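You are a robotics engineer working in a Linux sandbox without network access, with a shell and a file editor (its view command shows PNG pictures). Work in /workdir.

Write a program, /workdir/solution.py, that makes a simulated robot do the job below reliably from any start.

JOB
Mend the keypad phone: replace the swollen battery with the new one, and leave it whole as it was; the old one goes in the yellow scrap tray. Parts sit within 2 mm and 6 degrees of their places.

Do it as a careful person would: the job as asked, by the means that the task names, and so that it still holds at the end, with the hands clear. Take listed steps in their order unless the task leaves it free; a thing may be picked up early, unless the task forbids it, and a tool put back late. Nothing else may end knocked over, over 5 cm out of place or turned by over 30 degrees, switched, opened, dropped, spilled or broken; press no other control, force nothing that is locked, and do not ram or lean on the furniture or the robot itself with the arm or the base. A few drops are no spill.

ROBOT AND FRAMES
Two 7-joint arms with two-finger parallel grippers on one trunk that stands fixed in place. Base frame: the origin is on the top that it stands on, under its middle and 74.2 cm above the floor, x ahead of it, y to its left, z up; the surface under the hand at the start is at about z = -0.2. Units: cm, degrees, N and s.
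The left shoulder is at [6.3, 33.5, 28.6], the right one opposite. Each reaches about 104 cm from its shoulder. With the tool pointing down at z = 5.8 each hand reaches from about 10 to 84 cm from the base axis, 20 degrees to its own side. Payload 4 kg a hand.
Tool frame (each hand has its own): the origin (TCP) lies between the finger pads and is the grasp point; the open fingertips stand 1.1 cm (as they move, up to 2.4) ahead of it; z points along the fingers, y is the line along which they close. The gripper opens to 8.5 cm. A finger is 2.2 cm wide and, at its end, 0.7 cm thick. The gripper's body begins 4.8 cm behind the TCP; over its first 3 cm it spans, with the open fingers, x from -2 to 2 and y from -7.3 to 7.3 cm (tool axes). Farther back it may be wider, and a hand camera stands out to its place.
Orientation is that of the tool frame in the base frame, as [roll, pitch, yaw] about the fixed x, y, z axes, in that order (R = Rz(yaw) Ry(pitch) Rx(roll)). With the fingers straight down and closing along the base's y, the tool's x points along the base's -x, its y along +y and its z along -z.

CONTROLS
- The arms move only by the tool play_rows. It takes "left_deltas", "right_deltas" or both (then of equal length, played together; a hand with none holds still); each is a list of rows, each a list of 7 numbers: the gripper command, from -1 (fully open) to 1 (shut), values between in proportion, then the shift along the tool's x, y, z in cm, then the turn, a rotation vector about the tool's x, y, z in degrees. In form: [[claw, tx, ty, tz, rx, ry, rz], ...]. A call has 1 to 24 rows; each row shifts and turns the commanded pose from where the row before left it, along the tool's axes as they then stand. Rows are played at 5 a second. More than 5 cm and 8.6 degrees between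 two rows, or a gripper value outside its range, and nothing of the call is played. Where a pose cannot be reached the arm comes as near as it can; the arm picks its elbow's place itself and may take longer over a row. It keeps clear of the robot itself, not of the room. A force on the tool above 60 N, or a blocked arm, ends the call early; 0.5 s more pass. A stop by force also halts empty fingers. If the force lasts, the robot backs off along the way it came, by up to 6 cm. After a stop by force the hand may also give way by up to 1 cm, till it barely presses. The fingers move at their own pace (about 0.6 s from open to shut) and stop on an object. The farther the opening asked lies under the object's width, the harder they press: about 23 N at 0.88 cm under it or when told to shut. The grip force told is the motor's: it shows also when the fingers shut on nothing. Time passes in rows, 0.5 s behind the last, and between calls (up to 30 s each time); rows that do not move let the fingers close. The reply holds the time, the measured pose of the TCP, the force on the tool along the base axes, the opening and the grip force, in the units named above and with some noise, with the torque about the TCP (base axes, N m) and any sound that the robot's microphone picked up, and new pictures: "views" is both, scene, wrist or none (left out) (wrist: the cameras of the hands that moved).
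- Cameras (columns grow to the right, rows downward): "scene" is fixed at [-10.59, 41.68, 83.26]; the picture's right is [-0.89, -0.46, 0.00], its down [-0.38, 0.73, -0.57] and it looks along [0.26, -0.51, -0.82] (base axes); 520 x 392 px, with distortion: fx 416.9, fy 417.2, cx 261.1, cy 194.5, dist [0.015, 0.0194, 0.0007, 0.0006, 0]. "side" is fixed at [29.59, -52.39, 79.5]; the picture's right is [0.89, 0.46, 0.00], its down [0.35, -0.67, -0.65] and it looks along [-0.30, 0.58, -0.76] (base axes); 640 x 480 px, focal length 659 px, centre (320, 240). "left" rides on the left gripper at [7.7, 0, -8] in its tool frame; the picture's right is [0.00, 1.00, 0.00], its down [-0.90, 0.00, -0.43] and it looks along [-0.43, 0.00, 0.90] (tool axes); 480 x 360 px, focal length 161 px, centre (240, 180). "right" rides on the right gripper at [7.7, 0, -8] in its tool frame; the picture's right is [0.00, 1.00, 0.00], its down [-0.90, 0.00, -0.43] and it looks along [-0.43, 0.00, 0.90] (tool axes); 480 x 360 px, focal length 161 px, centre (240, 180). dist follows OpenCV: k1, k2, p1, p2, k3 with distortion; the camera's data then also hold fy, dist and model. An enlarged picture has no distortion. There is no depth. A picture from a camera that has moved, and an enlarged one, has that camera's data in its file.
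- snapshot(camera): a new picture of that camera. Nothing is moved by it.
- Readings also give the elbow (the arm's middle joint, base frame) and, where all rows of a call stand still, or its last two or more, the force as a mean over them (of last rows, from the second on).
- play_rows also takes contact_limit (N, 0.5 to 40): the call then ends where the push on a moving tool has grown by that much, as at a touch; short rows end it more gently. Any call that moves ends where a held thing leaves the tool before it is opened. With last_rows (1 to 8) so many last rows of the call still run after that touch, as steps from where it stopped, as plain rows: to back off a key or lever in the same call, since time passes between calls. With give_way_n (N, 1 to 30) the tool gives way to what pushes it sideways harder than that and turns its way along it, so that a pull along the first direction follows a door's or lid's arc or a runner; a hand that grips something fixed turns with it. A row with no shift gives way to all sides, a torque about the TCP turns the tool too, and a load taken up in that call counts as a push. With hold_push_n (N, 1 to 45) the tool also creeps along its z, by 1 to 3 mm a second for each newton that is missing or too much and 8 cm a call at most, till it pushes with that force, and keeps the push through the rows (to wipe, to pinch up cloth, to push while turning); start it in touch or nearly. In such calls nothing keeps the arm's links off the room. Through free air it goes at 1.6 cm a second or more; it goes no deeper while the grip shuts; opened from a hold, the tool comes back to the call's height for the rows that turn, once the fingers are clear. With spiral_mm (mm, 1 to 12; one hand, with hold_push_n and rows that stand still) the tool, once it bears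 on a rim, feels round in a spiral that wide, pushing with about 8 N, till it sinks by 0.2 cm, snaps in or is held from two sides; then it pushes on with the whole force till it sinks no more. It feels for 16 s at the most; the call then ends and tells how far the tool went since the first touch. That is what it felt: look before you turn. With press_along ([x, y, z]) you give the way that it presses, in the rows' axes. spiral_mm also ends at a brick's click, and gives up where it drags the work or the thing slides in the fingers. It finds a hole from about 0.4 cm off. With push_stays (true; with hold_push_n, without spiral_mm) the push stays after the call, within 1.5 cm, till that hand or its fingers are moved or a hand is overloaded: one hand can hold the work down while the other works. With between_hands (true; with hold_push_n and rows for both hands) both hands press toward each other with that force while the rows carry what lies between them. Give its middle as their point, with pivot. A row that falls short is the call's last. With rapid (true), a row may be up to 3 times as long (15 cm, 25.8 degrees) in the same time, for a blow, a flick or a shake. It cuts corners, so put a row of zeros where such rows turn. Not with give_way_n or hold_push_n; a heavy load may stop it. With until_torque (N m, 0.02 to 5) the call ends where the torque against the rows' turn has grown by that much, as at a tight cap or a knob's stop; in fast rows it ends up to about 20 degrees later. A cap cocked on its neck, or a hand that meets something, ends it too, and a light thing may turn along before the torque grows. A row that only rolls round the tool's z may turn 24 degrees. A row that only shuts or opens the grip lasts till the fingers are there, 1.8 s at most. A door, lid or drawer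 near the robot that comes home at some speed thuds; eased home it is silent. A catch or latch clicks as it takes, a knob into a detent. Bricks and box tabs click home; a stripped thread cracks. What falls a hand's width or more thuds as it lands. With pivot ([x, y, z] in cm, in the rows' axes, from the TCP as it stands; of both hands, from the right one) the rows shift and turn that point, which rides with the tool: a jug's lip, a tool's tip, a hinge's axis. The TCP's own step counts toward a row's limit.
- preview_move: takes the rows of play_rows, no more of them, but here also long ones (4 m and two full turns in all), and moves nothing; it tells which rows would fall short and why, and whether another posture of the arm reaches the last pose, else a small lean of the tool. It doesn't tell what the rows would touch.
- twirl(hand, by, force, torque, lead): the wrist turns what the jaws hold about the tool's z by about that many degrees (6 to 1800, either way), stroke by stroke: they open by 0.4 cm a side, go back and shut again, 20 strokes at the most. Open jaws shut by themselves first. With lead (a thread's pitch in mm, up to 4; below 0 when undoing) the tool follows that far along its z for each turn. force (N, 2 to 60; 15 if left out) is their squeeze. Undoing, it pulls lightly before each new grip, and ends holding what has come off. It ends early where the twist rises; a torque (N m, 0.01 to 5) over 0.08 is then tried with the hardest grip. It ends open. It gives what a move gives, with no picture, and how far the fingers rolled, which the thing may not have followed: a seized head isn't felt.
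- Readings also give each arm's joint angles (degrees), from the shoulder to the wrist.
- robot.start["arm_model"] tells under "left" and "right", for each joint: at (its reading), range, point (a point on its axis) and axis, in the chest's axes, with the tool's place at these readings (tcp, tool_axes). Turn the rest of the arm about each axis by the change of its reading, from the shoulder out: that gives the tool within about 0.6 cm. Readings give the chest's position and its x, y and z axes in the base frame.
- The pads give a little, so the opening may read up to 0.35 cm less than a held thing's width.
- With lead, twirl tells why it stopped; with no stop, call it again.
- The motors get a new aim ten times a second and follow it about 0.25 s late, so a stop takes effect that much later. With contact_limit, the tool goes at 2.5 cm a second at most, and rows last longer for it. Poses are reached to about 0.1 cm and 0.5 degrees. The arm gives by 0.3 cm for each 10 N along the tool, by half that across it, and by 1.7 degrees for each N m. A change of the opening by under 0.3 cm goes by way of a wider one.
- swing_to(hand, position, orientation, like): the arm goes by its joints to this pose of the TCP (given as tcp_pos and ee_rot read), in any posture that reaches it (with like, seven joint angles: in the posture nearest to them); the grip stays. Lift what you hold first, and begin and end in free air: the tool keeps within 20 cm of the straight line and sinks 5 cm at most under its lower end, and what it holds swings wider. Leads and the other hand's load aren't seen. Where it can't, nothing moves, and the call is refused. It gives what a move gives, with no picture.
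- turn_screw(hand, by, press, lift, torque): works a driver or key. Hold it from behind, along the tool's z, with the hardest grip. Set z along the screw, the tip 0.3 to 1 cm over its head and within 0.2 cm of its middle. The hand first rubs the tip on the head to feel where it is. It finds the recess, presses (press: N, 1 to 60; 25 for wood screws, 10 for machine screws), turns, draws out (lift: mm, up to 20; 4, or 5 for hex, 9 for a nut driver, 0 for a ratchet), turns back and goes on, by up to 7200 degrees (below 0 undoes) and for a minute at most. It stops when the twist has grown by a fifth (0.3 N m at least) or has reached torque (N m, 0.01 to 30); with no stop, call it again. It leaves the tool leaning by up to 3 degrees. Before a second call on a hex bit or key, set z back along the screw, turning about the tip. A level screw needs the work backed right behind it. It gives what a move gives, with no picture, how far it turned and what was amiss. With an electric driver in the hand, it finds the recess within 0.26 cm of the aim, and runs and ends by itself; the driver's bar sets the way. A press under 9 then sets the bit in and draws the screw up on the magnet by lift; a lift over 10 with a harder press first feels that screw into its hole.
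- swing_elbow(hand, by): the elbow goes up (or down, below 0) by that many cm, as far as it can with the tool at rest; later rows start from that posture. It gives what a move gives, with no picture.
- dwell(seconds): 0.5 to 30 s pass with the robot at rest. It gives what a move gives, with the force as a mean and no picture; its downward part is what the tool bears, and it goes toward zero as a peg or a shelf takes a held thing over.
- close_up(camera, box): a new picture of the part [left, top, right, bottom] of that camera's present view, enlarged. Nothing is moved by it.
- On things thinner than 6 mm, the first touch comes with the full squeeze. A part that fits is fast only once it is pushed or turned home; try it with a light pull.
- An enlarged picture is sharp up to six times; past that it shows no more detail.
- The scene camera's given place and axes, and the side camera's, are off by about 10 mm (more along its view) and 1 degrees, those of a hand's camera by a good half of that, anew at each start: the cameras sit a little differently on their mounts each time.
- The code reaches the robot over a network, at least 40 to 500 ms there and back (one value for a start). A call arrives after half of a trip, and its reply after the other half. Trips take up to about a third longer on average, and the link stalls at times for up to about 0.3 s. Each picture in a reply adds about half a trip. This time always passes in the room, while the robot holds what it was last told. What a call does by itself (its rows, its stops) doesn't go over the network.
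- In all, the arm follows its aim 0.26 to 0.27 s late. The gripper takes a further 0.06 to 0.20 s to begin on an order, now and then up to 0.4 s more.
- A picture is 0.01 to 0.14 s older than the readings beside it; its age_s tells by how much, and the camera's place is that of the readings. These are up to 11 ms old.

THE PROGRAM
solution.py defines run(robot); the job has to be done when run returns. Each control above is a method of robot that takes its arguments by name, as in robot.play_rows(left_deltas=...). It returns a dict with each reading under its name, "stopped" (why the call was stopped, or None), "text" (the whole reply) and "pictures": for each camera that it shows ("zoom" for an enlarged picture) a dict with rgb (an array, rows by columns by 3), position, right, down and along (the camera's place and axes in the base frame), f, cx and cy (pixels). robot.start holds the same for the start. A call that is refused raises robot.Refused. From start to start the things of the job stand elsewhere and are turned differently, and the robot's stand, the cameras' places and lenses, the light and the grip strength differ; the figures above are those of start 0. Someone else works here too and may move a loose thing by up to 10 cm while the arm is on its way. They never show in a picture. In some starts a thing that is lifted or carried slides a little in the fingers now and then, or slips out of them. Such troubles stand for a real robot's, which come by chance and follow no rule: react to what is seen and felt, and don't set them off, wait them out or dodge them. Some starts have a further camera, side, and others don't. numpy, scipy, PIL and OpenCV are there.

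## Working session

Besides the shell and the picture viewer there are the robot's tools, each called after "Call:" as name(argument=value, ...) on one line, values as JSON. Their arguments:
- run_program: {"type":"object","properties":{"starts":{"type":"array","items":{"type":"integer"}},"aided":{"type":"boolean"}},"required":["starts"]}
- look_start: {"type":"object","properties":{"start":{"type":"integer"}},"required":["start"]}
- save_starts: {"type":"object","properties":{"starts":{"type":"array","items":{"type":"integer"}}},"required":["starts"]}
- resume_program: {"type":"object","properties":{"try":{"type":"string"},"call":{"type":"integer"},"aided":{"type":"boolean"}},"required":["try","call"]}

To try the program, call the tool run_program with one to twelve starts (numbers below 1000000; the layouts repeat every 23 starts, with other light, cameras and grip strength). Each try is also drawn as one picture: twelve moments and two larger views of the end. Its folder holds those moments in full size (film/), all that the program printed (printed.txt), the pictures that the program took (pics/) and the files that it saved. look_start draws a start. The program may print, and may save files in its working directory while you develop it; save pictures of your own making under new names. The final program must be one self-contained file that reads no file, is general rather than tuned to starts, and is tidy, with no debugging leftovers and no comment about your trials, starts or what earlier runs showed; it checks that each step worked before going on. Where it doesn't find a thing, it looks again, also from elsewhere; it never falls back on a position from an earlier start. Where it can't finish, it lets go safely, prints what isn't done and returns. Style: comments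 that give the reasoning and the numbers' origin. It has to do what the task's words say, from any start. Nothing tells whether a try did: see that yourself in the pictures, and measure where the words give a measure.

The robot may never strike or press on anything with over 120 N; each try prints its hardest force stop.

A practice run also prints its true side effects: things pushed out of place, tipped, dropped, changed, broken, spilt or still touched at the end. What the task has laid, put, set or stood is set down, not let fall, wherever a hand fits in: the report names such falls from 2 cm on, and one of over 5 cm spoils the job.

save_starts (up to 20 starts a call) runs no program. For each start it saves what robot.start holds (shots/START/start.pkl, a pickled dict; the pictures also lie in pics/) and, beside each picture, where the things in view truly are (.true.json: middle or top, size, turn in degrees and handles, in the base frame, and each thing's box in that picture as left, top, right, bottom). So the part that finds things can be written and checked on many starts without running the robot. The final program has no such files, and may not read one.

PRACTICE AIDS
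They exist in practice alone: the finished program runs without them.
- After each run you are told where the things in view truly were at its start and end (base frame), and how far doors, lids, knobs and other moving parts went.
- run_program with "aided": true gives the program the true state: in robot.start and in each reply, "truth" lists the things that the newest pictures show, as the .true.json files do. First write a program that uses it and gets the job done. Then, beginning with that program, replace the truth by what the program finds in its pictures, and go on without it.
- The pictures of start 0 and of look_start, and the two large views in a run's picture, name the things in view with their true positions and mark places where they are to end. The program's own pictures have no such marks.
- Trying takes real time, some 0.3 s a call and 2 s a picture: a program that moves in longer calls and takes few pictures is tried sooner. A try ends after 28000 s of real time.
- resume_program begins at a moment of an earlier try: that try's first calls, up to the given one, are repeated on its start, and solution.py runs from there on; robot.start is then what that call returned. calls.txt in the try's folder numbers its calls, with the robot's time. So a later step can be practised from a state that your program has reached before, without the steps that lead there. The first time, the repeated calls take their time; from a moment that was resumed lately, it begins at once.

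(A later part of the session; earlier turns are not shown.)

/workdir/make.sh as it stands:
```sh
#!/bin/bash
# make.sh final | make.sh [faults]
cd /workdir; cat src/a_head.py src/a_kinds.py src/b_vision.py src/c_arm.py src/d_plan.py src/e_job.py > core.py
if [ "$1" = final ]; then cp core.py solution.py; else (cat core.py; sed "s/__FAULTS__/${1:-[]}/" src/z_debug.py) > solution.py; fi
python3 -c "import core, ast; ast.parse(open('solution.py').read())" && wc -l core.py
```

Call:
run_program(starts=[173,174,175,176,177,178,179,180,181,182,183,190], aided=true)

```text
start 173: the program ran to its end; ended at 426 s after 225 calls; force stops 0; side effects: none; picture: runs/059_start173/film.png
truly, at the start (base frame, cm): red keypad phone middle [11.1, -4.3, 0.9], turned -106.0 degrees; new battery middle [12.5, -17.0, 1.5], turned -90.0 degrees; battery cover middle [10.7, -5.8, 1.3], turned -106.0 degrees; scrap top [8.7, 14.6, 0.4], turned -91.0 degrees; leaflet middle [34.8, 0.2, 13.1], turned -90.0 degrees; enamel mug middle [37.0, -31.0, 3.8], turned -125.0 degrees; bench supply middle [12.9, -51.5, 6.6], turned -90.0 degrees; yellow scrap tray middle [8.7, 14.6, 1.5], turned -91.0 degrees
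truly, at the end (base frame, cm): red keypad phone middle [11.1, -4.2, 0.9], turned -106.0 degrees; new battery middle [10.7, -5.7, 1.2], turned -106.0 degrees; battery cover middle [10.7, -5.8, 1.3], turned -106.0 degrees; swollen battery middle [8.6, 14.6, 0.7], turned -146.0 degrees; scrap top [8.7, 14.6, 0.4], turned -91.0 degrees; enamel mug middle [37.0, -31.0, 3.8], turned -125.0 degrees; bench supply middle [12.9, -51.5, 6.6], turned -90.0 degrees; sticky notes middle [35.0, 48.0, 0.3], turned -73.0 degrees; yellow scrap tray middle [8.7, 14.6, 1.5], turned -91.0 degrees; leaflet middle [34.8, 0.2, 13.1], turned -90.0 degrees; back shell middle [4.2, 57.5, 1.4], turned -90.0 degrees; red plug middle [-5.5, -47.0, 0.3], turned 0.0 degrees
cpu 40 looks 66 elbow 28

start 174: the program ran to its end; ended at 411 s after 229 calls; force stops 0; side effects: none; picture: runs/059_start174/film.png
truly, at the start (base frame, cm): red keypad phone middle [13.5, -1.7, 0.9], turned -113.0 degrees; new battery middle [12.5, -17.0, 1.5], turned -90.0 degrees; battery cover middle [12.9, -3.2, 1.3], turned -113.0 degrees; scrap top [9.2, 14.7, 0.4], turned -67.0 degrees; enamel mug middle [37.0, -31.0, 3.8], turned -125.0 degrees; leaflet middle [33.7, -0.5, 13.1], turned -92.0 degrees; bench supply middle [12.9, -51.5, 6.6], turned -90.0 degrees; yellow scrap tray middle [9.2, 14.7, 1.5], turned -67.0 degrees
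truly, at the end (base frame, cm): red keypad phone middle [13.5, -1.6, 0.9], turned -113.0 degrees; new battery middle [12.9, -3.0, 1.2], turned -112.0 degrees; battery cover middle [12.9, -3.1, 1.3], turned -113.0 degrees; swollen battery middle [9.2, 15.0, 0.7], turned -146.0 degrees; scrap top [9.2, 14.7, 0.4], turned -67.0 degrees; enamel mug middle [37.0, -31.0, 3.8], turned -125.0 degrees; bench supply middle [12.9, -51.5, 6.6], turned -90.0 degrees; sticky notes middle [35.0, 48.0, 0.3], turned -73.0 degrees; yellow scrap tray middle [9.2, 14.7, 1.5], turned -67.0 degrees; leaflet middle [33.7, -0.5, 13.1], turned -92.0 degrees; back shell middle [4.2, 57.5, 1.4], turned -90.0 degrees; red plug middle [-5.5, -47.0, 0.3], turned 0.0 degrees
cpu 39 looks 66 elbow 28

start 175: the program ran to its end; ended at 409 s after 226 calls; force stops 0; side effects: none; picture: runs/059_start175/film.png
truly, at the start (base frame, cm): red keypad phone middle [10.1, -1.5, 0.9], turned -95.0 degrees; new battery middle [12.5, -17.0, 1.5], turned -90.0 degrees; battery cover middle [10.0, -3.1, 1.3], turned -95.0 degrees; scrap top [3.9, 17.9, 0.4], turned -83.0 degrees; leaflet middle [33.1, 3.6, 13.1], turned -90.0 degrees; enamel mug middle [37.0, -31.0, 3.8], turned -125.0 degrees
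truly, at the end (base frame, cm): red keypad phone middle [10.2, -1.3, 0.9], turned -94.0 degrees; new battery middle [10.1, -2.7, 1.2], turned -94.0 degrees; battery cover middle [10.1, -2.9, 1.3], turned -94.0 degrees; swollen battery middle [3.8, 18.2, 0.7], turned -145.0 degrees; scrap top [3.9, 17.9, 0.4], turned -83.0 degrees; enamel mug middle [37.0, -31.0, 3.8], turned -125.0 degrees; bench supply middle [12.9, -51.5, 6.6], turned -90.0 degrees; sticky notes middle [35.0, 48.0, 0.3], turned -73.0 degrees; leaflet middle [33.1, 3.6, 13.1], turned -90.0 degrees; yellow scrap tray middle [3.9, 17.9, 1.5], turned -83.0 degrees; back shell middle [4.2, 57.5, 1.4], turned -90.0 degrees; red plug middle [-5.5, -47.0, 0.3], turned 0.0 degrees
cpu 52 looks 66 elbow 28

start 176: the program ran to its end; ended at 406 s after 226 calls; force stops 0; side effects: none; picture: runs/059_start176/film.png
truly, at the start (base frame, cm): red keypad phone middle [17.1, 1.4, 0.9], turned -84.0 degrees; new battery middle [12.5, -17.0, 1.5], turned -90.0 degrees; battery cover middle [17.3, -0.2, 1.3], turned -84.0 degrees; scrap top [13.4, 17.3, 0.4], turned -80.0 degrees; leaflet middle [34.4, 1.1, 13.1], turned -89.0 degrees; enamel mug middle [37.0, -31.0, 3.8], turned -125.0 degrees; yellow scrap tray middle [13.4, 17.3, 1.5], turned -80.0 degrees; bench supply middle [12.9, -51.5, 6.6], turned -90.0 degrees
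truly, at the end (base frame, cm): red keypad phone middle [17.2, 1.3, 0.9], turned -84.0 degrees; new battery middle [17.4, -0.2, 1.2], turned -84.0 degrees; battery cover middle [17.4, -0.2, 1.3], turned -84.0 degrees; swollen battery middle [13.5, 17.3, 0.7], turned -144.0 degrees; scrap top [13.4, 17.3, 0.4], turned -80.0 degrees; enamel mug middle [37.0, -31.0, 3.8], turned -125.0 degrees; bench supply middle [12.9, -51.5, 6.6], turned -90.0 degrees; sticky notes middle [35.0, 48.0, 0.3], turned -73.0 degrees; yellow scrap tray middle [13.4, 17.3, 1.5], turned -80.0 degrees; leaflet middle [34.4, 1.1, 13.1], turned -89.0 degrees; back shell middle [4.2, 57.5, 1.4], turned -90.0 degrees; red plug middle [-5.5, -47.0, 0.3], turned 0.0 degrees
cpu 34 looks 66 elbow 28

start 177: the program ran to its end; ended at 494 s after 252 calls; force stops 0; side effects: none; picture: runs/059_start177/film.png
truly, at the start (base frame, cm): red keypad phone middle [15.2, -5.5, 0.9], turned -95.0 degrees; new battery middle [12.5, -17.0, 1.5], turned -90.0 degrees; battery cover middle [15.0, -7.1, 1.3], turned -95.0 degrees; scrap top [13.5, 13.3, 0.4], turned -87.0 degrees; leaflet middle [33.6, 4.9, 13.1], turned -93.0 degrees; enamel mug middle [37.0, -31.0, 3.8], turned -125.0 degrees; yellow scrap tray middle [13.5, 13.3, 1.5], turned -87.0 degrees; bench supply middle [12.9, -51.5, 6.6], turned -90.0 degrees
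truly, at the end (base frame, cm): red keypad phone middle [15.1, -5.5, 0.9], turned -95.0 degrees; new battery middle [15.0, -7.0, 1.2], turned -95.0 degrees; battery cover middle [15.0, -7.0, 1.3], turned -95.0 degrees; swollen battery middle [14.0, 11.0, 0.7], turned 140.0 degrees; scrap top [13.5, 13.3, 0.4], turned -86.0 degrees; enamel mug middle [37.0, -31.0, 3.8], turned -125.0 degrees; bench supply middle [12.9, -51.5, 6.6], turned -90.0 degrees; sticky notes middle [35.0, 48.0, 0.3], turned -73.0 degrees; leaflet middle [33.6, 4.9, 13.1], turned -93.0 degrees; yellow scrap tray middle [13.5, 13.3, 1.5], turned -86.0 degrees; red plug middle [-5.5, -47.0, 0.3], turned 0.0 degrees
120 the swollen battery slipped out of the fingers
142 the swollen battery slipped out of the fingers
cpu 54 looks 79 elbow 28

start 178: the program ran to its end; ended at 416 s after 221 calls; force stops 0; side effects: none; picture: runs/059_start178/film.png
truly, at the start (base frame, cm): red keypad phone middle [12.5, 1.6, 0.9], turned -96.0 degrees; new battery middle [12.5, -17.0, 1.5], turned -90.0 degrees; battery cover middle [12.4, 0.0, 1.3], turned -96.0 degrees; scrap top [8.7, 17.2, 0.4], turned -73.0 degrees; leaflet middle [34.8, 2.4, 13.1], turned -89.0 degrees; enamel mug middle [37.0, -31.0, 3.8], turned -125.0 degrees; yellow scrap tray middle [8.7, 17.2, 1.5], turned -73.0 degrees; sticky notes middle [35.0, 48.0, 0.3], turned -73.0 degrees
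truly, at the end (base frame, cm): red keypad phone middle [12.7, 1.8, 0.9], turned -96.0 degrees; new battery middle [12.5, 0.3, 1.2], turned -96.0 degrees; battery cover middle [12.5, 0.2, 1.3], turned -96.0 degrees; swollen battery middle [8.8, 17.3, 0.7], turned -145.0 degrees; scrap top [8.7, 17.2, 0.4], turned -73.0 degrees; enamel mug middle [37.0, -31.0, 3.8], turned -125.0 degrees; bench supply middle [12.9, -51.5, 6.6], turned -90.0 degrees; sticky notes middle [35.0, 48.0, 0.3], turned -73.0 degrees; yellow scrap tray middle [8.7, 17.2, 1.5], turned -73.0 degrees; leaflet middle [34.8, 2.4, 13.1], turned -89.0 degrees; back shell middle [4.2, 57.5, 1.4], turned -90.0 degrees; red plug middle [-5.5, -47.0, 0.3], turned 0.0 degrees
cpu 38 looks 66 elbow 28

start 179: the program ran to its end; ended at 385 s after 223 calls; force stops 0; side effects: none; picture: runs/059_start179/film.png
truly, at the start (base frame, cm): red keypad phone middle [12.1, 1.7, 0.9], turned -117.0 degrees; new battery middle [12.5, -17.0, 1.5], turned -90.0 degrees; battery cover middle [11.3, 0.2, 1.3], turned -117.0 degrees; scrap top [6.8, 17.1, 0.4], turned -78.0 degrees; leaflet middle [34.4, -0.5, 13.1], turned -88.0 degrees; enamel mug middle [37.0, -31.0, 3.8], turned -125.0 degrees; yellow scrap tray middle [6.8, 17.1, 1.5], turned -78.0 degrees
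truly, at the end (base frame, cm): red keypad phone middle [12.2, 1.6, 0.9], turned -118.0 degrees; new battery middle [11.5, 0.2, 1.2], turned -118.0 degrees; battery cover middle [11.5, 0.2, 1.3], turned -118.0 degrees; swollen battery middle [7.1, 17.2, 0.7], turned -145.0 degrees; scrap top [6.8, 17.1, 0.4], turned -78.0 degrees; enamel mug middle [37.0, -31.0, 3.8], turned -125.0 degrees; bench supply middle [12.9, -51.5, 6.6], turned -90.0 degrees; sticky notes middle [35.0, 48.0, 0.3], turned -73.0 degrees; yellow scrap tray middle [6.8, 17.1, 1.5], turned -78.0 degrees; leaflet middle [34.4, -0.5, 13.1], turned -88.0 degrees; back shell middle [4.2, 57.5, 1.4], turned -90.0 degrees; red plug middle [-5.5, -47.0, 0.3], turned 0.0 degrees
cpu 35 looks 66 elbow 28

start 180: the program ran to its end; ended at 431 s after 245 calls; force stops 0; side effects: none; picture: runs/059_start180/film.png
truly, at the start (base frame, cm): red keypad phone middle [14.2, -2.7, 0.9], turned -111.0 degrees; new battery middle [12.5, -16.9, 1.5], turned -92.0 degrees; battery cover middle [13.6, -4.2, 1.3], turned -111.0 degrees; scrap top [8.3, 14.2, 0.4], turned -57.0 degrees; leaflet middle [34.1, 5.1, 13.1], turned -88.0 degrees; enamel mug middle [37.0, -31.0, 3.8], turned -125.0 degrees; bench supply middle [12.9, -51.5, 6.6], turned -90.0 degrees; yellow scrap tray middle [8.3, 14.2, 1.5], turned -57.0 degrees
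truly, at the end (base frame, cm): red keypad phone middle [14.2, -2.6, 0.9], turned -110.0 degrees; new battery middle [13.7, -4.0, 1.2], turned -110.0 degrees; battery cover middle [13.6, -4.1, 1.3], turned -111.0 degrees; swollen battery middle [8.5, 14.4, 0.7], turned -143.0 degrees; scrap top [8.3, 14.2, 0.4], turned -57.0 degrees; enamel mug middle [37.0, -31.0, 3.8], turned -125.0 degrees; bench supply middle [12.9, -51.5, 6.6], turned -90.0 degrees; sticky notes middle [35.0, 48.0, 0.3], turned -73.0 degrees; leaflet middle [34.1, 5.1, 13.1], turned -88.0 degrees; yellow scrap tray middle [8.3, 14.2, 1.5], turned -57.0 degrees; back shell middle [4.2, 57.5, 1.4], turned -90.0 degrees; red plug middle [-5.5, -47.0, 0.3], turned 0.0 degrees
124 the swollen battery slipped out of the fingers
cpu 44 looks 75 elbow 28

start 181: the program ran to its end; ended at 510 s after 271 calls; force stops 0; side effects: none; picture: runs/059_start181/film.png
truly, at the start (base frame, cm): red keypad phone middle [15.2, 4.5, 0.9], turned -72.0 degrees; new battery middle [12.5, -17.0, 1.5], turned -90.0 degrees; battery cover middle [15.7, 3.0, 1.3], turned -72.0 degrees; scrap top [8.5, 19.1, 0.4], turned -93.0 degrees; leaflet middle [34.2, 8.2, 13.1], turned -89.0 degrees; yellow scrap tray middle [8.5, 19.1, 1.5], turned -93.0 degrees; enamel mug middle [37.0, -31.0, 3.8], turned -125.0 degrees; sticky notes middle [35.0, 48.0, 0.3], turned -73.0 degrees
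truly, at the end (base frame, cm): red keypad phone middle [15.2, 4.5, 0.9], turned -72.0 degrees; new battery middle [15.7, 3.1, 1.2], turned -72.0 degrees; battery cover middle [15.7, 3.0, 1.3], turned -72.0 degrees; swollen battery middle [7.5, 19.5, 0.7], turned -84.0 degrees; scrap top [8.5, 19.1, 0.4], turned -93.0 degrees; enamel mug middle [37.0, -31.0, 3.8], turned -125.0 degrees; bench supply middle [12.9, -51.5, 6.6], turned -90.0 degrees; sticky notes middle [35.0, 48.0, 0.3], turned -73.0 degrees; leaflet middle [34.2, 8.2, 13.1], turned -89.0 degrees; yellow scrap tray middle [8.5, 19.1, 1.5], turned -93.0 degrees; back shell middle [4.2, 57.5, 1.4], turned -90.0 degrees; red plug middle [-5.5, -47.0, 0.3], turned 0.0 degrees
123 the swollen battery slipped out of the fingers
cpu 53 looks 82 elbow 28

start 182: the program ran to its end; ended at 434 s after 223 calls; force stops 0; side effects: none; picture: runs/059_start182/film.png
truly, at the start (base frame, cm): red keypad phone middle [18.9, 2.3, 0.9], turned -86.0 degrees; new battery middle [12.5, -17.0, 1.5], turned -90.0 degrees; battery cover middle [19.0, 0.7, 1.3], turned -86.0 degrees; scrap top [7.3, 14.2, 0.4], turned -108.0 degrees; leaflet middle [34.7, 0.7, 13.1], turned -91.0 degrees; enamel mug middle [37.0, -31.0, 3.8], turned -125.0 degrees; yellow scrap tray middle [7.3, 14.2, 1.5], turned -108.0 degrees; sticky notes middle [35.0, 48.0, 0.3], turned -73.0 degrees
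truly, at the end (base frame, cm): red keypad phone middle [19.0, 2.1, 0.9], turned -85.0 degrees; new battery middle [19.1, 0.6, 1.2], turned -85.0 degrees; battery cover middle [19.1, 0.6, 1.3], turned -85.0 degrees; swollen battery middle [7.4, 14.2, 0.7], turned -144.0 degrees; scrap top [7.3, 14.2, 0.4], turned -108.0 degrees; enamel mug middle [37.0, -31.0, 3.8], turned -125.0 degrees; bench supply middle [12.9, -51.5, 6.6], turned -90.0 degrees; sticky notes middle [35.0, 48.0, 0.3], turned -73.0 degrees; yellow scrap tray middle [7.3, 14.2, 1.5], turned -108.0 degrees; leaflet middle [34.7, 0.7, 13.1], turned -91.0 degrees; back shell middle [4.2, 57.5, 1.4], turned -90.0 degrees; red plug middle [-5.5, -47.0, 0.3], turned 0.0 degrees
cpu 35 looks 66 elbow 28

start 183: the program ran to its end; ended at 443 s after 222 calls; force stops 0; side effects: none; picture: runs/059_start183/film.png
truly, at the start (base frame, cm): red keypad phone middle [19.2, -1.8, 0.9], turned -90.0 degrees; new battery middle [12.5, -17.0, 1.5], turned -90.0 degrees; battery cover middle [19.2, -3.4, 1.3], turned -90.0 degrees; scrap top [7.6, 15.3, 0.4], turned -113.0 degrees; leaflet middle [34.3, 4.0, 13.1], turned -88.0 degrees; enamel mug middle [37.0, -31.0, 3.8], turned -125.0 degrees; yellow scrap tray middle [7.6, 15.3, 1.5], turned -113.0 degrees
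truly, at the end (base frame, cm): red keypad phone middle [19.1, -1.8, 0.9], turned -90.0 degrees; new battery middle [19.1, -3.4, 1.2], turned -90.0 degrees; battery cover middle [19.1, -3.4, 1.3], turned -89.0 degrees; swollen battery middle [7.4, 15.3, 0.7], turned -145.0 degrees; scrap top [7.6, 15.3, 0.4], turned -113.0 degrees; enamel mug middle [37.0, -31.0, 3.8], turned -125.0 degrees; bench supply middle [12.9, -51.5, 6.6], turned -90.0 degrees; sticky notes middle [35.0, 48.0, 0.3], turned -73.0 degrees; leaflet middle [34.3, 4.0, 13.1], turned -88.0 degrees; yellow scrap tray middle [7.6, 15.3, 1.5], turned -113.0 degrees; back shell middle [4.2, 57.5, 1.4], turned -90.0 degrees; red plug middle [-5.5, -47.0, 0.3], turned 0.0 degrees
cpu 36 looks 66 elbow 28

start 190: the program ran to its end; ended at 424 s after 246 calls; force stops 0; side effects: none; picture: runs/059_start190/film.png
truly, at the start (base frame, cm): red keypad phone middle [14.0, 6.6, 0.9], turned -105.0 degrees; new battery middle [12.5, -17.0, 1.5], turned -90.0 degrees; battery cover middle [13.6, 5.1, 1.3], turned -105.0 degrees; scrap top [3.5, 15.5, 0.4], turned -91.0 degrees; leaflet middle [32.6, 1.3, 13.1], turned -90.0 degrees; enamel mug middle [37.0, -31.0, 3.8], turned -125.0 degrees; sticky notes middle [35.0, 48.0, 0.3], turned -73.0 degrees
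truly, at the end (base frame, cm): red keypad phone middle [14.1, 6.4, 0.9], turned -105.0 degrees; new battery middle [13.7, 5.0, 1.2], turned -105.0 degrees; battery cover middle [13.7, 4.9, 1.3], turned -105.0 degrees; swollen battery middle [3.5, 15.4, 0.7], turned -152.0 degrees; scrap top [3.5, 15.5, 0.4], turned -91.0 degrees; enamel mug middle [37.0, -31.0, 3.8], turned -125.0 degrees; bench supply middle [12.9, -51.5, 6.6], turned -90.0 degrees; sticky notes middle [35.0, 48.0, 0.3], turned -73.0 degrees; leaflet middle [32.6, 1.3, 13.1], turned -90.0 degrees; yellow scrap tray middle [3.5, 15.5, 1.5], turned -91.0 degrees; back shell middle [4.2, 57.5, 1.4], turned -90.0 degrees; red plug middle [-5.5, -47.0, 0.3], turned 0.0 degrees
120 the swollen battery slipped out of the fingers
cpu 44 looks 75 elbow 28
```

```bash
cd /workdir; ./make.sh final; wc -l solution.py; awk 'length>120' solution.py | wc -l; grep -n -i -E "debug|truth|open\(|np\.load|pickle|imwrite|trial|earlier run|start [0-9]" solution.py; tail -60 solution.py; python3 -c "import solution"
```

```text
1664 core.py
1664 solution.py
1
474:    Each trial pose keeps the middle of its top on the same line of sight."""
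711:    def open(self, gap):
1110:            arm.open(8.5)
1254:        arm.open(open_gap(kind, grip))
1287:        arm.open(DRAG_GAP)
1347:        arm.open(kind.width_in(arm.grip) + 0.9)
1378:            arm.open(max(arm.opening, min(arm.reading('finger_gap') + 1.9, 8.5)))
1474:        left.open(HOLDER_GAP)
        return fit(PHONE, pose, [self.arm.look(PHONE, pose, margin=1.5)], STEADY, reach=0.4)[1] > 0.82

    def put_cover_on(self):
        if self.mended:
            return
        self.fetch(COVER, COVER_SEAT, [self.right, self.left])
        arm = self.arm
        # Short of its seat the cover rides on the rim; beyond it, it sinks and can be slid home.
        for along in (0.05, 0.15, 0.25):
            stance = self.line_up(COVER_SEAT @ pose_of(along))
            if self.press_home(stance) > 0.2 and self.link.catch != 'snap':
                continue
            if self.link.catch != 'snap':
                arm.nudge(0.25 * UP - 0.4 * self.bench.lies[OPEN_PHONE][:3, 0])
                arm.nudge(-0.25 * UP)
            down = arm.stance
            if self.phone_hangs_on():
                self.note_phone(PHONE)
                self.mended = True
                return self.set_down(down)
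        raise Setback('the cover does not click')

    def put_phone_back(self):
        """Brings the phone to where it came from, by way of the work place if need be, or close to there."""
        bench = self.bench

        def reachable(goals):
            free = [goal for goal in goals if bench.gaps(PHONE, goal)[1:].min() > 0.2]
            return free if free and bench.plan(PHONE, free, [self.left, self.right], PHONE.grips) else None
        self.put_cover_on()
        self.survey(PHONE)
        if self.home is not None:
            if not reachable([self.home]):
                self.present_phone()
            near_home = itertools.islice(bench.free_places(PHONE, self.home, 1.5, [0]), 12)
            if goals := reachable([self.home]) or reachable(near_home):
                self.move_phone(goals)
            else:
                print('there is no way back to where the phone lay; it stays at the work place')
        if self.link.catch == 'pop':
            raise Setback('the cover has sprung off its catch')


def run(robot):
    job = Job(robot)
    steps = [('find the things', job.look_round),
             ('take the cover off', job.open_phone),
             ('put the swollen battery in the tray', job.scrap_old_battery),
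             ('put the new battery in', job.insert_new_battery),
             ('put the cover on', job.put_cover_on),
             ('put the phone back', job.put_phone_back),
             ('clear the hands away', job.park)]
    for index, (name, step) in enumerate(steps):
        try:
            job.persist(step)
        except Exception as why:    # whatever it was, the hand must not be left holding or pressing
            print(f'Giving up ({why!r}). Not done:', '; '.join(name for name, _ in steps[index:]))
            job.withdraw()
            return
        print('done:', name)
```

```bash
cd /workdir; awk 'length>120 {print FILENAME": "FNR": "length": "$0}' solution.py; sed -n 1,420p solution.py
```

```text
solution.py: 1037: 123:         spots = [spot for spot in patch((-x, x), (-y, y), kind.size[2], 3) if self.fixed_distance(apply(pose, spot)) > 0.8]
"""Mend the keypad phone: cover off, swollen battery to the tray, new one in, cover on.

The cover only comes off while the body is held down, and the two hands fit side by side
only in a small region ahead of the trunk. So the phone is moved there first and put back
at the end. Everything is measured with the hand cameras, which are first calibrated on
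the phone. Each step is checked and, after a setback, taken up again from a new look.
Units are cm, degrees and N; poses are 4x4 matrices in the base frame.
"""
import functools
import itertools
import re
from dataclasses import dataclass, replace
from typing import NamedTuple

import cv2
import numpy as np
from scipy.optimize import least_squares
from scipy.spatial.transform import Rotation

UP = np.array([0.0, 0.0, 1.0])


class GiveUp(Exception):
    """The job cannot be taken further."""


class Setback(Exception):
    """One attempt at a step failed; the step may be tried again after a new look."""


class Dropped(Setback):
    def __init__(self, kind, pose):
        super().__init__(f'the {kind.name} slipped out of the fingers')
        self.kind, self.pose = kind, pose


# ---------------------------------------------------------------- geometry

def pose_of(x=0.0, y=0.0, z=0.0, roll=0.0, pitch=0.0, yaw=0.0):
    pose = np.eye(4)
    pose[:3, :3] = Rotation.from_euler('xyz', [roll, pitch, yaw], degrees=True).as_matrix()
    pose[:3, 3] = x, y, z
    return pose


def apply(pose, points):
    return np.asarray(points, float) @ pose[:3, :3].T + pose[:3, 3]


def heading(pose):
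    return np.degrees(np.arctan2(pose[1, 0], pose[0, 0]))


def tilt(pose):
    return np.degrees(np.arccos(np.clip(pose[2, 2], -1, 1)))


def levelled(pose):
    return pose_of(*pose[:3, 3], yaw=heading(pose))


def wrap(angle):
    return (angle + 180) % 360 - 180


def apart(a, b):
    """Level distance and turn between two poses."""
    return np.linalg.norm(a[:2, 3] - b[:2, 3]), abs(wrap(heading(a) - heading(b)))


def ramp(value, zero, one):
    return np.clip((value - zero) / (one - zero), 0, 1)


def box_corners(low, high):
    return np.array(list(itertools.product(*zip(low, high))), float)


def box_distance(points, low, high):
    """Signed distance of points from a box with edges along the axes."""
    out = np.maximum(np.asarray(low) - points, points - np.asarray(high))
    return np.linalg.norm(np.maximum(out, 0), axis=-1) + np.minimum(out.max(axis=-1), 0)


def rounded_block(x_range, width, radii, rings):
    """Corners of a convex block: a rectangle whose -x and +x ends are rounded by the two
    radii, repeated at each (height, inset) ring."""
    points = []
    for (z, inset), (end, side) in itertools.product(rings, itertools.product((0, 1), (-1, 1))):
        way, radius = 2 * end - 1, max(radii[end], inset)
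        for angle in np.radians([0, 22.5, 45, 67.5, 90]):
            points.append([x_range[end] - way * (radius - (radius - inset) * np.cos(angle)),
                           side * (width / 2 - radius + (radius - inset) * np.sin(angle)), z])
    return np.array(points)


# ---------------------------------------------------------------- the robot's shape

# The trunk: the plate that juts out over the mat and the mast on it, then the pedestal and the
# arms' feet as (x, y, radius, top). Like the hand's boxes, they are measured in calibrated pictures.
TRUNK_BOXES = [((-11, -2.6, 8.3), (7.3, 2.6, 10.7)), ((-11, -2.2, 9), (2.2, 2.2, 70))]
TRUNK_COLUMNS = [(0, 0, 5.4, 8), (6, 33, 4.8, 36), (6, -33, 4.8, 36)]


def trunk_distance(points):
    x, y, z = np.moveaxis(points, -1, 0)
    columns = [np.maximum(np.hypot(x - a, y - b) - radius, z - top) for a, b, radius, top in TRUNK_COLUMNS]
    return np.min([*columns, *[box_distance(points, *box) for box in TRUNK_BOXES]], axis=0)


def finger_reach(gap):
    """How far the fingertips stand ahead of the TCP; they swing forward as they close."""
    return float(np.interp(gap, [0, 2, 3.4, 4.6, 5.6, 7, 8.5], [2.4, 2.4, 2.33, 2.17, 1.97, 1.6, 1.1]))


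def hand_boxes(gap):
    """Boxes round the hand in the tool frame: the gripper first, then what is mounted on it."""
    pad, tip = gap / 2, finger_reach(gap)
    finger = [((-1.1, pad, tip - 1), (1.1, pad + 0.7, tip)),
              ((-1.1, pad, tip - 4), (1.1, pad + 1.3, tip - 0.6)),
              ((-1.5, pad, tip - 6.2), (1.5, pad + 3.5, tip - 4.2)),
              ((-1.3, 2, -8.6), (1.3, 6.3 + 0.09 * gap, tip - 6.2))]
    mirrored = [((low[0], -high[1], low[2]), (high[0], -low[1], high[2])) for low, high in finger]
    gripper = finger + mirrored + [((-2, -4.3, -10.7), (2, 4.3, -4.8))]
    mounted = [((-5.7, -1.8, -12.5), (-3.2, 1.8, -8.6)),
               ((3.5, -1.4, -13), (10, 1.4, -8)),
               ((3, -4.6, -17.2), (7.9, 4.6, -14.5)),
               ((-3.5, -3.5, -25), (3.5, 3.5, -10.7))]
    return gripper, mounted


# ---------------------------------------------------------------- the things

class Grip(NamedTuple):
    shift: float    # from the thing's middle
    tips: float     # the fingertips' height over its underside
    lean: float = 0.0    # of the hand, the way of the shift
    by_ends: bool = False


@dataclass(eq=False)
class Kind:
    """A thing's own frame lies under its middle, with x along it, away from the lens or contacts."""
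    name: str
    size: tuple
    colour: str = ''      # the map in which it stands out
    blocks: tuple = ()    # convex pieces that give its outline
    signs: tuple = ()     # (colour, spots, +1 or -1, bound): its share there is over or under the bound
    grips: tuple = ()     # best first
    floor: float = 0.0    # height at which a part rests in or on it
    solids: tuple = ()    # the boxes that fingers must keep out of, if not the whole box
    upturned: tuple = ()  # the signs when it lies on its back

    @property
    def box(self):
        return np.multiply(self.size, (-0.5, -0.5, 0)), np.multiply(self.size, (0.5, 0.5, 1))

    @property
    def is_part(self):
        """A part is short enough to be gripped by its ends, and may come to lean on other things."""
        return self.size[0] < 8

    def width_in(self, grip):
        """Its size between the fingers, when grip is the tool's pose in its frame."""
        return self.size[0] if abs(grip[0, 1]) > abs(grip[1, 1]) else self.size[1]

    def footprint(self, margin=0.0):
        length, width = self.size[0] / 2 + margin, self.size[1] / 2 + margin
        return patch((-length, length), (-width, width), 0, 9)


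def patch(x_range, y_range, z, count=7):
    return np.array(list(itertools.product(np.linspace(*x_range, count), np.linspace(*y_range, count), [z])))


def phone_grips(shifts, tips):
    """Close to the trunk the phone has to be taken by one end, with the hand leaning away."""
    places = sorted(itertools.product(shifts, (0, 12, -12, 20, -20, 27, -27)),
                    key=lambda place: abs(place[0]) / 4.6 + abs(place[1]) / 20)
    return tuple(Grip(shift, tips(shift, lean), lean) for shift, lean in places)


def part_grips(along, across, tips):
    """A part that leans on something can be taken only near its low end or its low side, and one
    that lies close to the trunk only with the hand leaning away."""
    return (*(Grip(shift, tips) for shift in (0, along, -along)),
            *(Grip(shift, tips, by_ends=True) for shift in (0, across, -across)),
            *(Grip(shift, tips) for shift in (1.5 * along, -1.5 * along)),
            *(Grip(shift, tips, by_ends=True) for shift in (1.7 * across, -1.7 * across)),
            *(Grip(shift * np.sign(lean), tips, lean, by_ends) for lean in (15, -15, 27, -27)
              for shift, by_ends in ((0, False), (0, True), (along, False), (across, True))))


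def closed_phone_tips(shift, lean):
    """Pads that press on body and cover at once can spring the catch. So they stay beyond the
    cover's end at x = -2.2, or over its seam, which is 0.9 cm up and curves away from x = 4.75."""
    return 0.3 if shift < -2.2 else 1.05 - max(shift + 1.1 - 4.75, 0) * np.tan(np.radians(max(lean, 0)))


# Sizes and features as measured on the parts in calibrated close-ups.
LENS_RING = np.array([[-4.17 + 0.36 * np.cos(a), 0.36 * np.sin(a), 1.7] for a in np.arange(12) * np.pi / 6])
BATTERY_GRIPS = part_grips(1.4, 0.8, 0.15)
# A battery is known by its label alone: its sides lie in shade and its contacts' end is black.
LABEL = rounded_block((-2.32, 2.64), 3.41, (0.05, 0.1), [(0.6, 0)])
LABEL_FACE = patch((-2, 2.3), (-1.4, 1.4), 0.6, 15)
CONTACTS = patch((-2.55, -2.45), (0.35, 1.3), 0.6)
STAIN = patch((0.7, 2.2), (-1.4, -0.3), 0.6)

PHONE = Kind('phone', (10.8, 4.6, 1.7), 'red',
             (rounded_block((-5.43, 5.43), 4.65, (0.7, 0.7), [(0, 0.6), (0.6, 0), (1.62, 0), (1.7, 0.08)]),),
             (('red', patch((-1.5, 4.5), (-1.7, 1.7), 1.7), 1, 0.6), ('red', LENS_RING, -1, 0.65)),
             phone_grips((0, 2, 3.2, 4.2, 4.6, 5, -4.2, -4.6, -5), closed_phone_tips))
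OPEN_PHONE = Kind('open phone', (10.8, 4.6, 1.7), 'solid',
                  (rounded_block((-5.46, 5.46), 4.71, (0.7, 0.7), [(0, 0.6), (0.6, 0), (0.9, 0)]),
                   rounded_block((-5.46, -2.2), 4.71, (0.7, 0.7), [(0.6, 0), (1.62, 0), (1.7, 0.03)])),
                  (('red', patch((-4.9, -2.7), (-1.7, 1.7), 1.7), 1, 0.6),
                   ('red', patch((0, 4.5), (-1.5, 1.5), 1.3), -1, 0.5)),
                  phone_grips((0, 2, -2, 3.2, -3.2, 4.4, -4.4), lambda shift, lean: 0.2), floor=0.9,
                  # The body, the lens end, and the bay's walls with their finger gap.
                  solids=(((-5.4, -2.3, 0), (5.4, 2.3, 0.9)), ((-5.4, -2.3, 0), (-2.2, 2.3, 1.7)),
                          ((-2.2, -2.1, 0), (0, 2.1, 1.3)), ((2.9, -2.1, 0), (5.2, 2.1, 1.3))))
COVER = Kind('cover', (7.6, 4.6, 0.8), 'red',
             (rounded_block((-3.8, 3.83), 4.65, (0.15, 0.7), [(0, 0), (0.72, 0), (0.8, 0.08)]),),
             (('red', patch((-3.3, 3.3), (-1.8, 1.8), 0.8), 1, 0.75),),
             part_grips(2.0, 1.0, 0.2), floor=0.8)
NEW_BATTERY = Kind('new battery', (5.3, 3.4, 0.6), 'white', (LABEL,),
                   (('white', LABEL_FACE, 1, 0.4), ('gold', CONTACTS, 1, 0.15), ('gold', STAIN, -1, 0.15),
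                    ('gold', CONTACTS * [1, -1, 1], -1, 0.5)), BATTERY_GRIPS)
# Lifted out of the shade, the battery's plain end shows as white as its label.
HELD_BATTERY = replace(NEW_BATTERY, blocks=(np.vstack([LABEL, [[2.6, 1.6, 0.02], [2.6, -1.6, 0.02]]]),))
OLD_BATTERY = Kind('swollen battery', (5.3, 3.4, 0.6), 'grey', (LABEL,),
                   (('grey', LABEL_FACE, 1, 0.4), ('gold', STAIN, 1, 0.15)), BATTERY_GRIPS,
                   upturned=(('grey', LABEL_FACE, 1, 0.8),
                             ('gold', np.vstack([CONTACTS, CONTACTS * [-1, -1, 1]]), -1, 0.03)))
TRAY = Kind('scrap tray', (12.5, 10.0, 3.0), 'yellow',
            (rounded_block((-6.35, 6.35), 10.1, (1, 1), [(0, 0.4), (2.7, 0)]),),
            (('yellow', patch((-5, 5), (-4, 4), 2), 1, 0.45),), floor=0.4,
            solids=(((-6.25, -5, 0), (-5.65, 5, 3)), ((5.65, -5, 0), (6.25, 5, 3)),
                    ((-6.25, -5, 0), (6.25, -4.4, 3)), ((-6.25, 4.4, 0), (6.25, 5, 3))))
# The new battery waits on a small block, on a pad that juts out by 2 cm all round.
STAND = Kind('stand', (9.3, 7.4, 1.2), floor=1.2,
             solids=(((-4.65, -3.7, 0), (4.65, 3.7, 0.2)), ((-2.4, -1.2, 0), (2.4, 1.2, 1.2))))
# Stands for whatever a carried part has run into, until the next look round.
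OBSTACLE = Kind('obstacle', (9, 9, 3))

# Where the parts sit in the phone's frame.
BAY = pose_of(1.45, 0, 0.9)
COVER_SEAT = pose_of(1.6, 0, 0.9)
BATTERY_IN_BAY = tuple(apply(BAY, NEW_BATTERY.box))


# ---------------------------------------------------------------- seeing

# How far a thing may be off a guess (x, y, z, roll, pitch, yaw in its own axes).
LEANING = (2, 2, 1, 25, 25, 10)
LOOSE = (2, 2, 1, 8, 8, 10)
LEVEL = (2, 2, 1, 1e-3, 1e-3, 10)
LYING = (2, 2, 1e-3, 1e-3, 1e-3, 10)
GRIPPED = (1, 0.3, 0.3, 2, 6, 2)
STEADY = (0.2, 0.2, 0.1, 1, 1, 1)
FLAT = 6.0    # the tilt that one view may find in a thing that lies flat


def camera_pose(picture):
    return np.vstack([np.column_stack([picture[key] for key in ('right', 'down', 'along', 'position')]), [0, 0, 0, 1]])


class View:
    """One picture of a hand camera, sorted into the colours that tell the things apart."""

    def __init__(self, picture, tool, gap, mount):
        self.given = camera_pose(picture)
        self.focal, self.centre = picture['f'], np.array([picture['cx'], picture['cy']], float)
        self.tool, self.gap = tool, gap
        self.colours = self.sort_colours(cv2.GaussianBlur(picture['rgb'].astype(np.float32), (0, 0), 0.7))
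        self.set_mount(mount)

    @staticmethod
    def sort_colours(rgb):
        """Maps from 0 to 1. The teal mat, (0.65, 1, 1.05) in white light, is the reference
        that takes out brightness and colour cast."""
        teal = (rgb[..., 1:].min(axis=2) > 1.2 * rgb[..., 0]) & (rgb[..., 1] > 25)
        mat = np.median(rgb[teal], axis=0) if teal.mean() > 0.005 else np.float32([72, 111, 116])
        r, g, b = np.moveaxis(rgb / mat * np.float32([0.65, 1, 1.05]), 2, 0) + 0.02
        warm, blue, light = (r - g) / (r + g), b / g, (r + g + b) / 3
        # warm is -0.2 on the mat, 0 on grey and over 0.2 on the phone; blue is 1 on all of
        # these, 0.7 on the wooden bench and 0.4 on the tray; light is 0.7 on the grey pad.
        neutral = ramp(abs(warm), 0.12, 0.06) * ramp(blue, 0.72, 0.85)
        return dict(teal=ramp(warm, -0.08, -0.15) * ramp(blue, 0.85, 0.95),
                    solid=ramp(warm, -0.19, 0.05) * ramp(blue, 0.72, 0.85),
                    red=ramp(warm, -0.1, 0.25) * ramp(blue, 0.72, 0.85),
                    yellow=ramp(blue, 0.65, 0.48) * ramp(warm, -0.02, 0.04),
                    gold=ramp(blue, 0.94, 0.8) * ramp(warm, 0.25, 0.15) * ramp(light, 0.3, 0.45),
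                    white=neutral * ramp(light, 0.7, 1.3),
                    grey=neutral * ramp(light, 0.4, 0.75))

    def set_mount(self, mount):
        """mount is the camera's true pose in its given one. Also marks what the robot hides."""
        self.camera = self.given @ mount
        self.open = np.ones(self.colours['red'].shape, np.float32)
        for box in hand_boxes(self.gap)[0]:
            self.hide(box, self.tool)
        self.beside_fingers = self.open.copy()
        self.hide_trunk()

    def hide(self, box, pose):
        """Marks what a box in the foreground hides."""
        corners = apply(pose, box_corners(np.subtract(box[0], 0.15), np.add(box[1], 0.15)))
        cv2.fillConvexPoly(self.open, cv2.convexHull(self.project(corners).astype(np.int32)), 0.0)

    def hide_trunk(self):
        """Follows every fourth pixel's line of sight down from the plate's top to the parts' height."""
        height, width = self.open.shape
        pixels = np.dstack(np.meshgrid(np.arange(2, width, 4), np.arange(2, height, 4)))
        rays = np.dstack([(pixels - self.centre) / self.focal, np.ones(pixels.shape[:2])]) @ self.camera[:3, :3].T
        rays /= np.maximum(-rays[..., 2:], 0.01)
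        eye = self.camera[:3, 3]
        clear = np.all([trunk_distance(eye + rays * (eye[2] - z)) > 0.1 for z in (10.7, 9.5, 8.3, 6, 4, 2)], axis=0)
        self.open *= cv2.resize(clear.astype(np.float32), (width, height), interpolation=cv2.INTER_NEAREST)

    def project(self, points, camera=None):
        camera = self.camera if camera is None else camera
        local = (points - camera[:3, 3]) @ camera[:3, :3]
        return self.centre + self.focal * local[..., :2] / np.maximum(local[..., 2:], 0.5)

    @staticmethod
    def sample(image, pixels):
        """Pixel coordinates count from the picture's corner, OpenCV's from the first pixel's middle."""
        return cv2.remap(image, (pixels - 0.5).astype(np.float32), None, cv2.INTER_LINEAR)

    def share(self, colour, pose, spots):
        """Mean of a colour over spots of a thing; nan where they cannot be seen."""
        pixels = self.project(apply(pose, spots))[None]
        seen = self.sample(self.open, pixels) > 0.99
        return float(self.sample(self.colours[colour], pixels)[seen].mean()) if seen.mean() > 0.3 else np.nan

    def in_sight(self, kind, pose):
        """The share of the thing's top that is neither behind the fingers nor out of the picture."""
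        top = apply(pose, kind.footprint() + kind.size[2] * UP)
        return self.sample(self.beside_fingers, self.project(top)[None]).mean()

    def shows(self, kind, pose):
        """By how much the least clear of the kind's signs is met there; below 0 where one is not."""
        def margin(colour, spots, sense, bound):
            return float(np.nan_to_num(sense * (self.share(colour, pose, spots) - bound), nan=-1))
        return max(min(margin(*sign) for sign in signs) for signs in (kind.signs, kind.upturned) if signs)

    def outline(self, kind, pose):
        """Points on the thing, 0.2 cm apart, that form its outline here, and the outline's normals."""
        flat = [self.project(apply(pose, block)).astype(np.float32) for block in kind.blocks]
        hulls = [cv2.convexHull(pixels, returnPoints=False)[:, 0] for pixels in flat]
        points, normals = [], []
        for block, pixels, hull in zip(kind.blocks, flat, hulls):
            others = [p[h] for p, h in zip(flat, hulls) if p is not pixels]
            for a, b in zip(hull, np.roll(hull, -1)):
                du, dv = pixels[b] - pixels[a]
                count = round(np.linalg.norm(block[b] - block[a]) / 0.2)
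                for part in (np.arange(count) + 0.5) / max(count, 1):
                    pixel = tuple(map(float, pixels[a] + part * (pixels[b] - pixels[a])))
                    if all(cv2.pointPolygonTest(other, pixel, True) < -0.5 for other in others):
                        points.append(block[a] + part * (block[b] - block[a]))
                        normals.append(np.array([dv, -du]) / np.hypot(du, dv))
        return np.array(points), np.array(normals)

    def edge_marks(self, kind, pose, reach):
        """For each outline point the place, within reach (cm), where the thing's colour ends."""
        points, normals = self.outline(kind, pose)
        scale = self.focal / np.linalg.norm(pose[:3, 3] - self.camera[:3, 3])
        span = max(reach * scale, 2.5)
        steps = np.arange(-span - 2, span + 2.1, 0.5)
        lines = self.project(apply(pose, points))[:, None] + steps[:, None] * normals[:, None]
        colour, seen = self.sample(self.colours[kind.colour], lines), self.sample(self.open, lines) > 0.99
        fall = (colour[:, :-8] - colour[:, 8:]) * seen[:, :-8] * seen[:, 8:]
        best = np.argmax(fall * (1 - 0.3 * (steps[4:-4] / span) ** 2), axis=1)
        rows = np.arange(len(points))
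        # The edge is the centre of the fall over the four pixels round the steepest place.
        drops = np.maximum(-np.diff(colour[rows[:, None], best[:, None] + np.arange(9)]), 0) + 1e-9
        shift = steps[best] + drops @ (0.25 + 0.5 * np.arange(8)) / drops.sum(axis=1)
        good = fall[rows, best] > 0.3
        pixels = self.project(apply(pose, points)) + shift[:, None] * normals
        return Marks(points[good], pixels[good], normals[good] / scale, int(seen[:, len(steps) // 2].sum()))

    def search(self, kind, height, area, count=3):
        """Best places for the thing's top, a rectangle of its colour with none round it, in a
        map of the area (x0, y0, x1, y1) at that height."""
        cell, (length, width) = 0.2, kind.size[:2]
        xs, ys = np.arange(area[0] - 7, area[2] + 7, cell), np.arange(area[1] - 7, area[3] + 7, cell)
        pixels = self.project(np.dstack([*np.meshgrid(xs, ys), np.full((len(ys), len(xs)), height)]))
        seen = self.sample(self.open, pixels)
        colour = self.sample(self.colours[kind.colour], pixels) * seen
        half = int((np.hypot(length, width) / 2 + 1.2) / cell)
        u, v = np.meshgrid(*[cell * np.arange(-half, half + 1)] * 2)
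        scores, turns = [], np.arange(0, 180, 6)
        for c, s in zip(np.cos(np.radians(turns)), np.sin(np.radians(turns))):
            beyond = np.maximum(abs(c * u + s * v) - length / 2, abs(c * v - s * u) - width / 2)
            means = []
            for part in (beyond < 0, (beyond > 0.2) & (beyond < 1)):
                kernel = (part / part.sum()).astype(np.float32)
                means.append(cv2.filter2D(colour, -1, kernel) / np.maximum(cv2.filter2D(seen, -1, kernel), 0.6))
            scores.append(means[0] - means[1])
        x, y = np.meshgrid(xs, ys)
        turn = turns[np.argmax(scores, axis=0)]
        score = np.max(scores, axis=0) * ((x >= area[0]) & (x <= area[2]) & (y >= area[1]) & (y <= area[3]))
        for _ in range(count):
            at = np.unravel_index(score.argmax(), score.shape)
            if score[at] < 0.25:
                return
            yield pose_of(x[at], y[at], height - kind.size[2], yaw=turn[at])
            score[np.hypot(x - x[at], y - y[at]) < 2] = 0


@dataclass
class Marks:
    """Edges found in one view; the normals are scaled so that misses come out in cm."""
    points: np.ndarray
    pixels: np.ndarray
    normals: np.ndarray
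    looked_for: int

    def misses(self, view, pose, camera=None):
```

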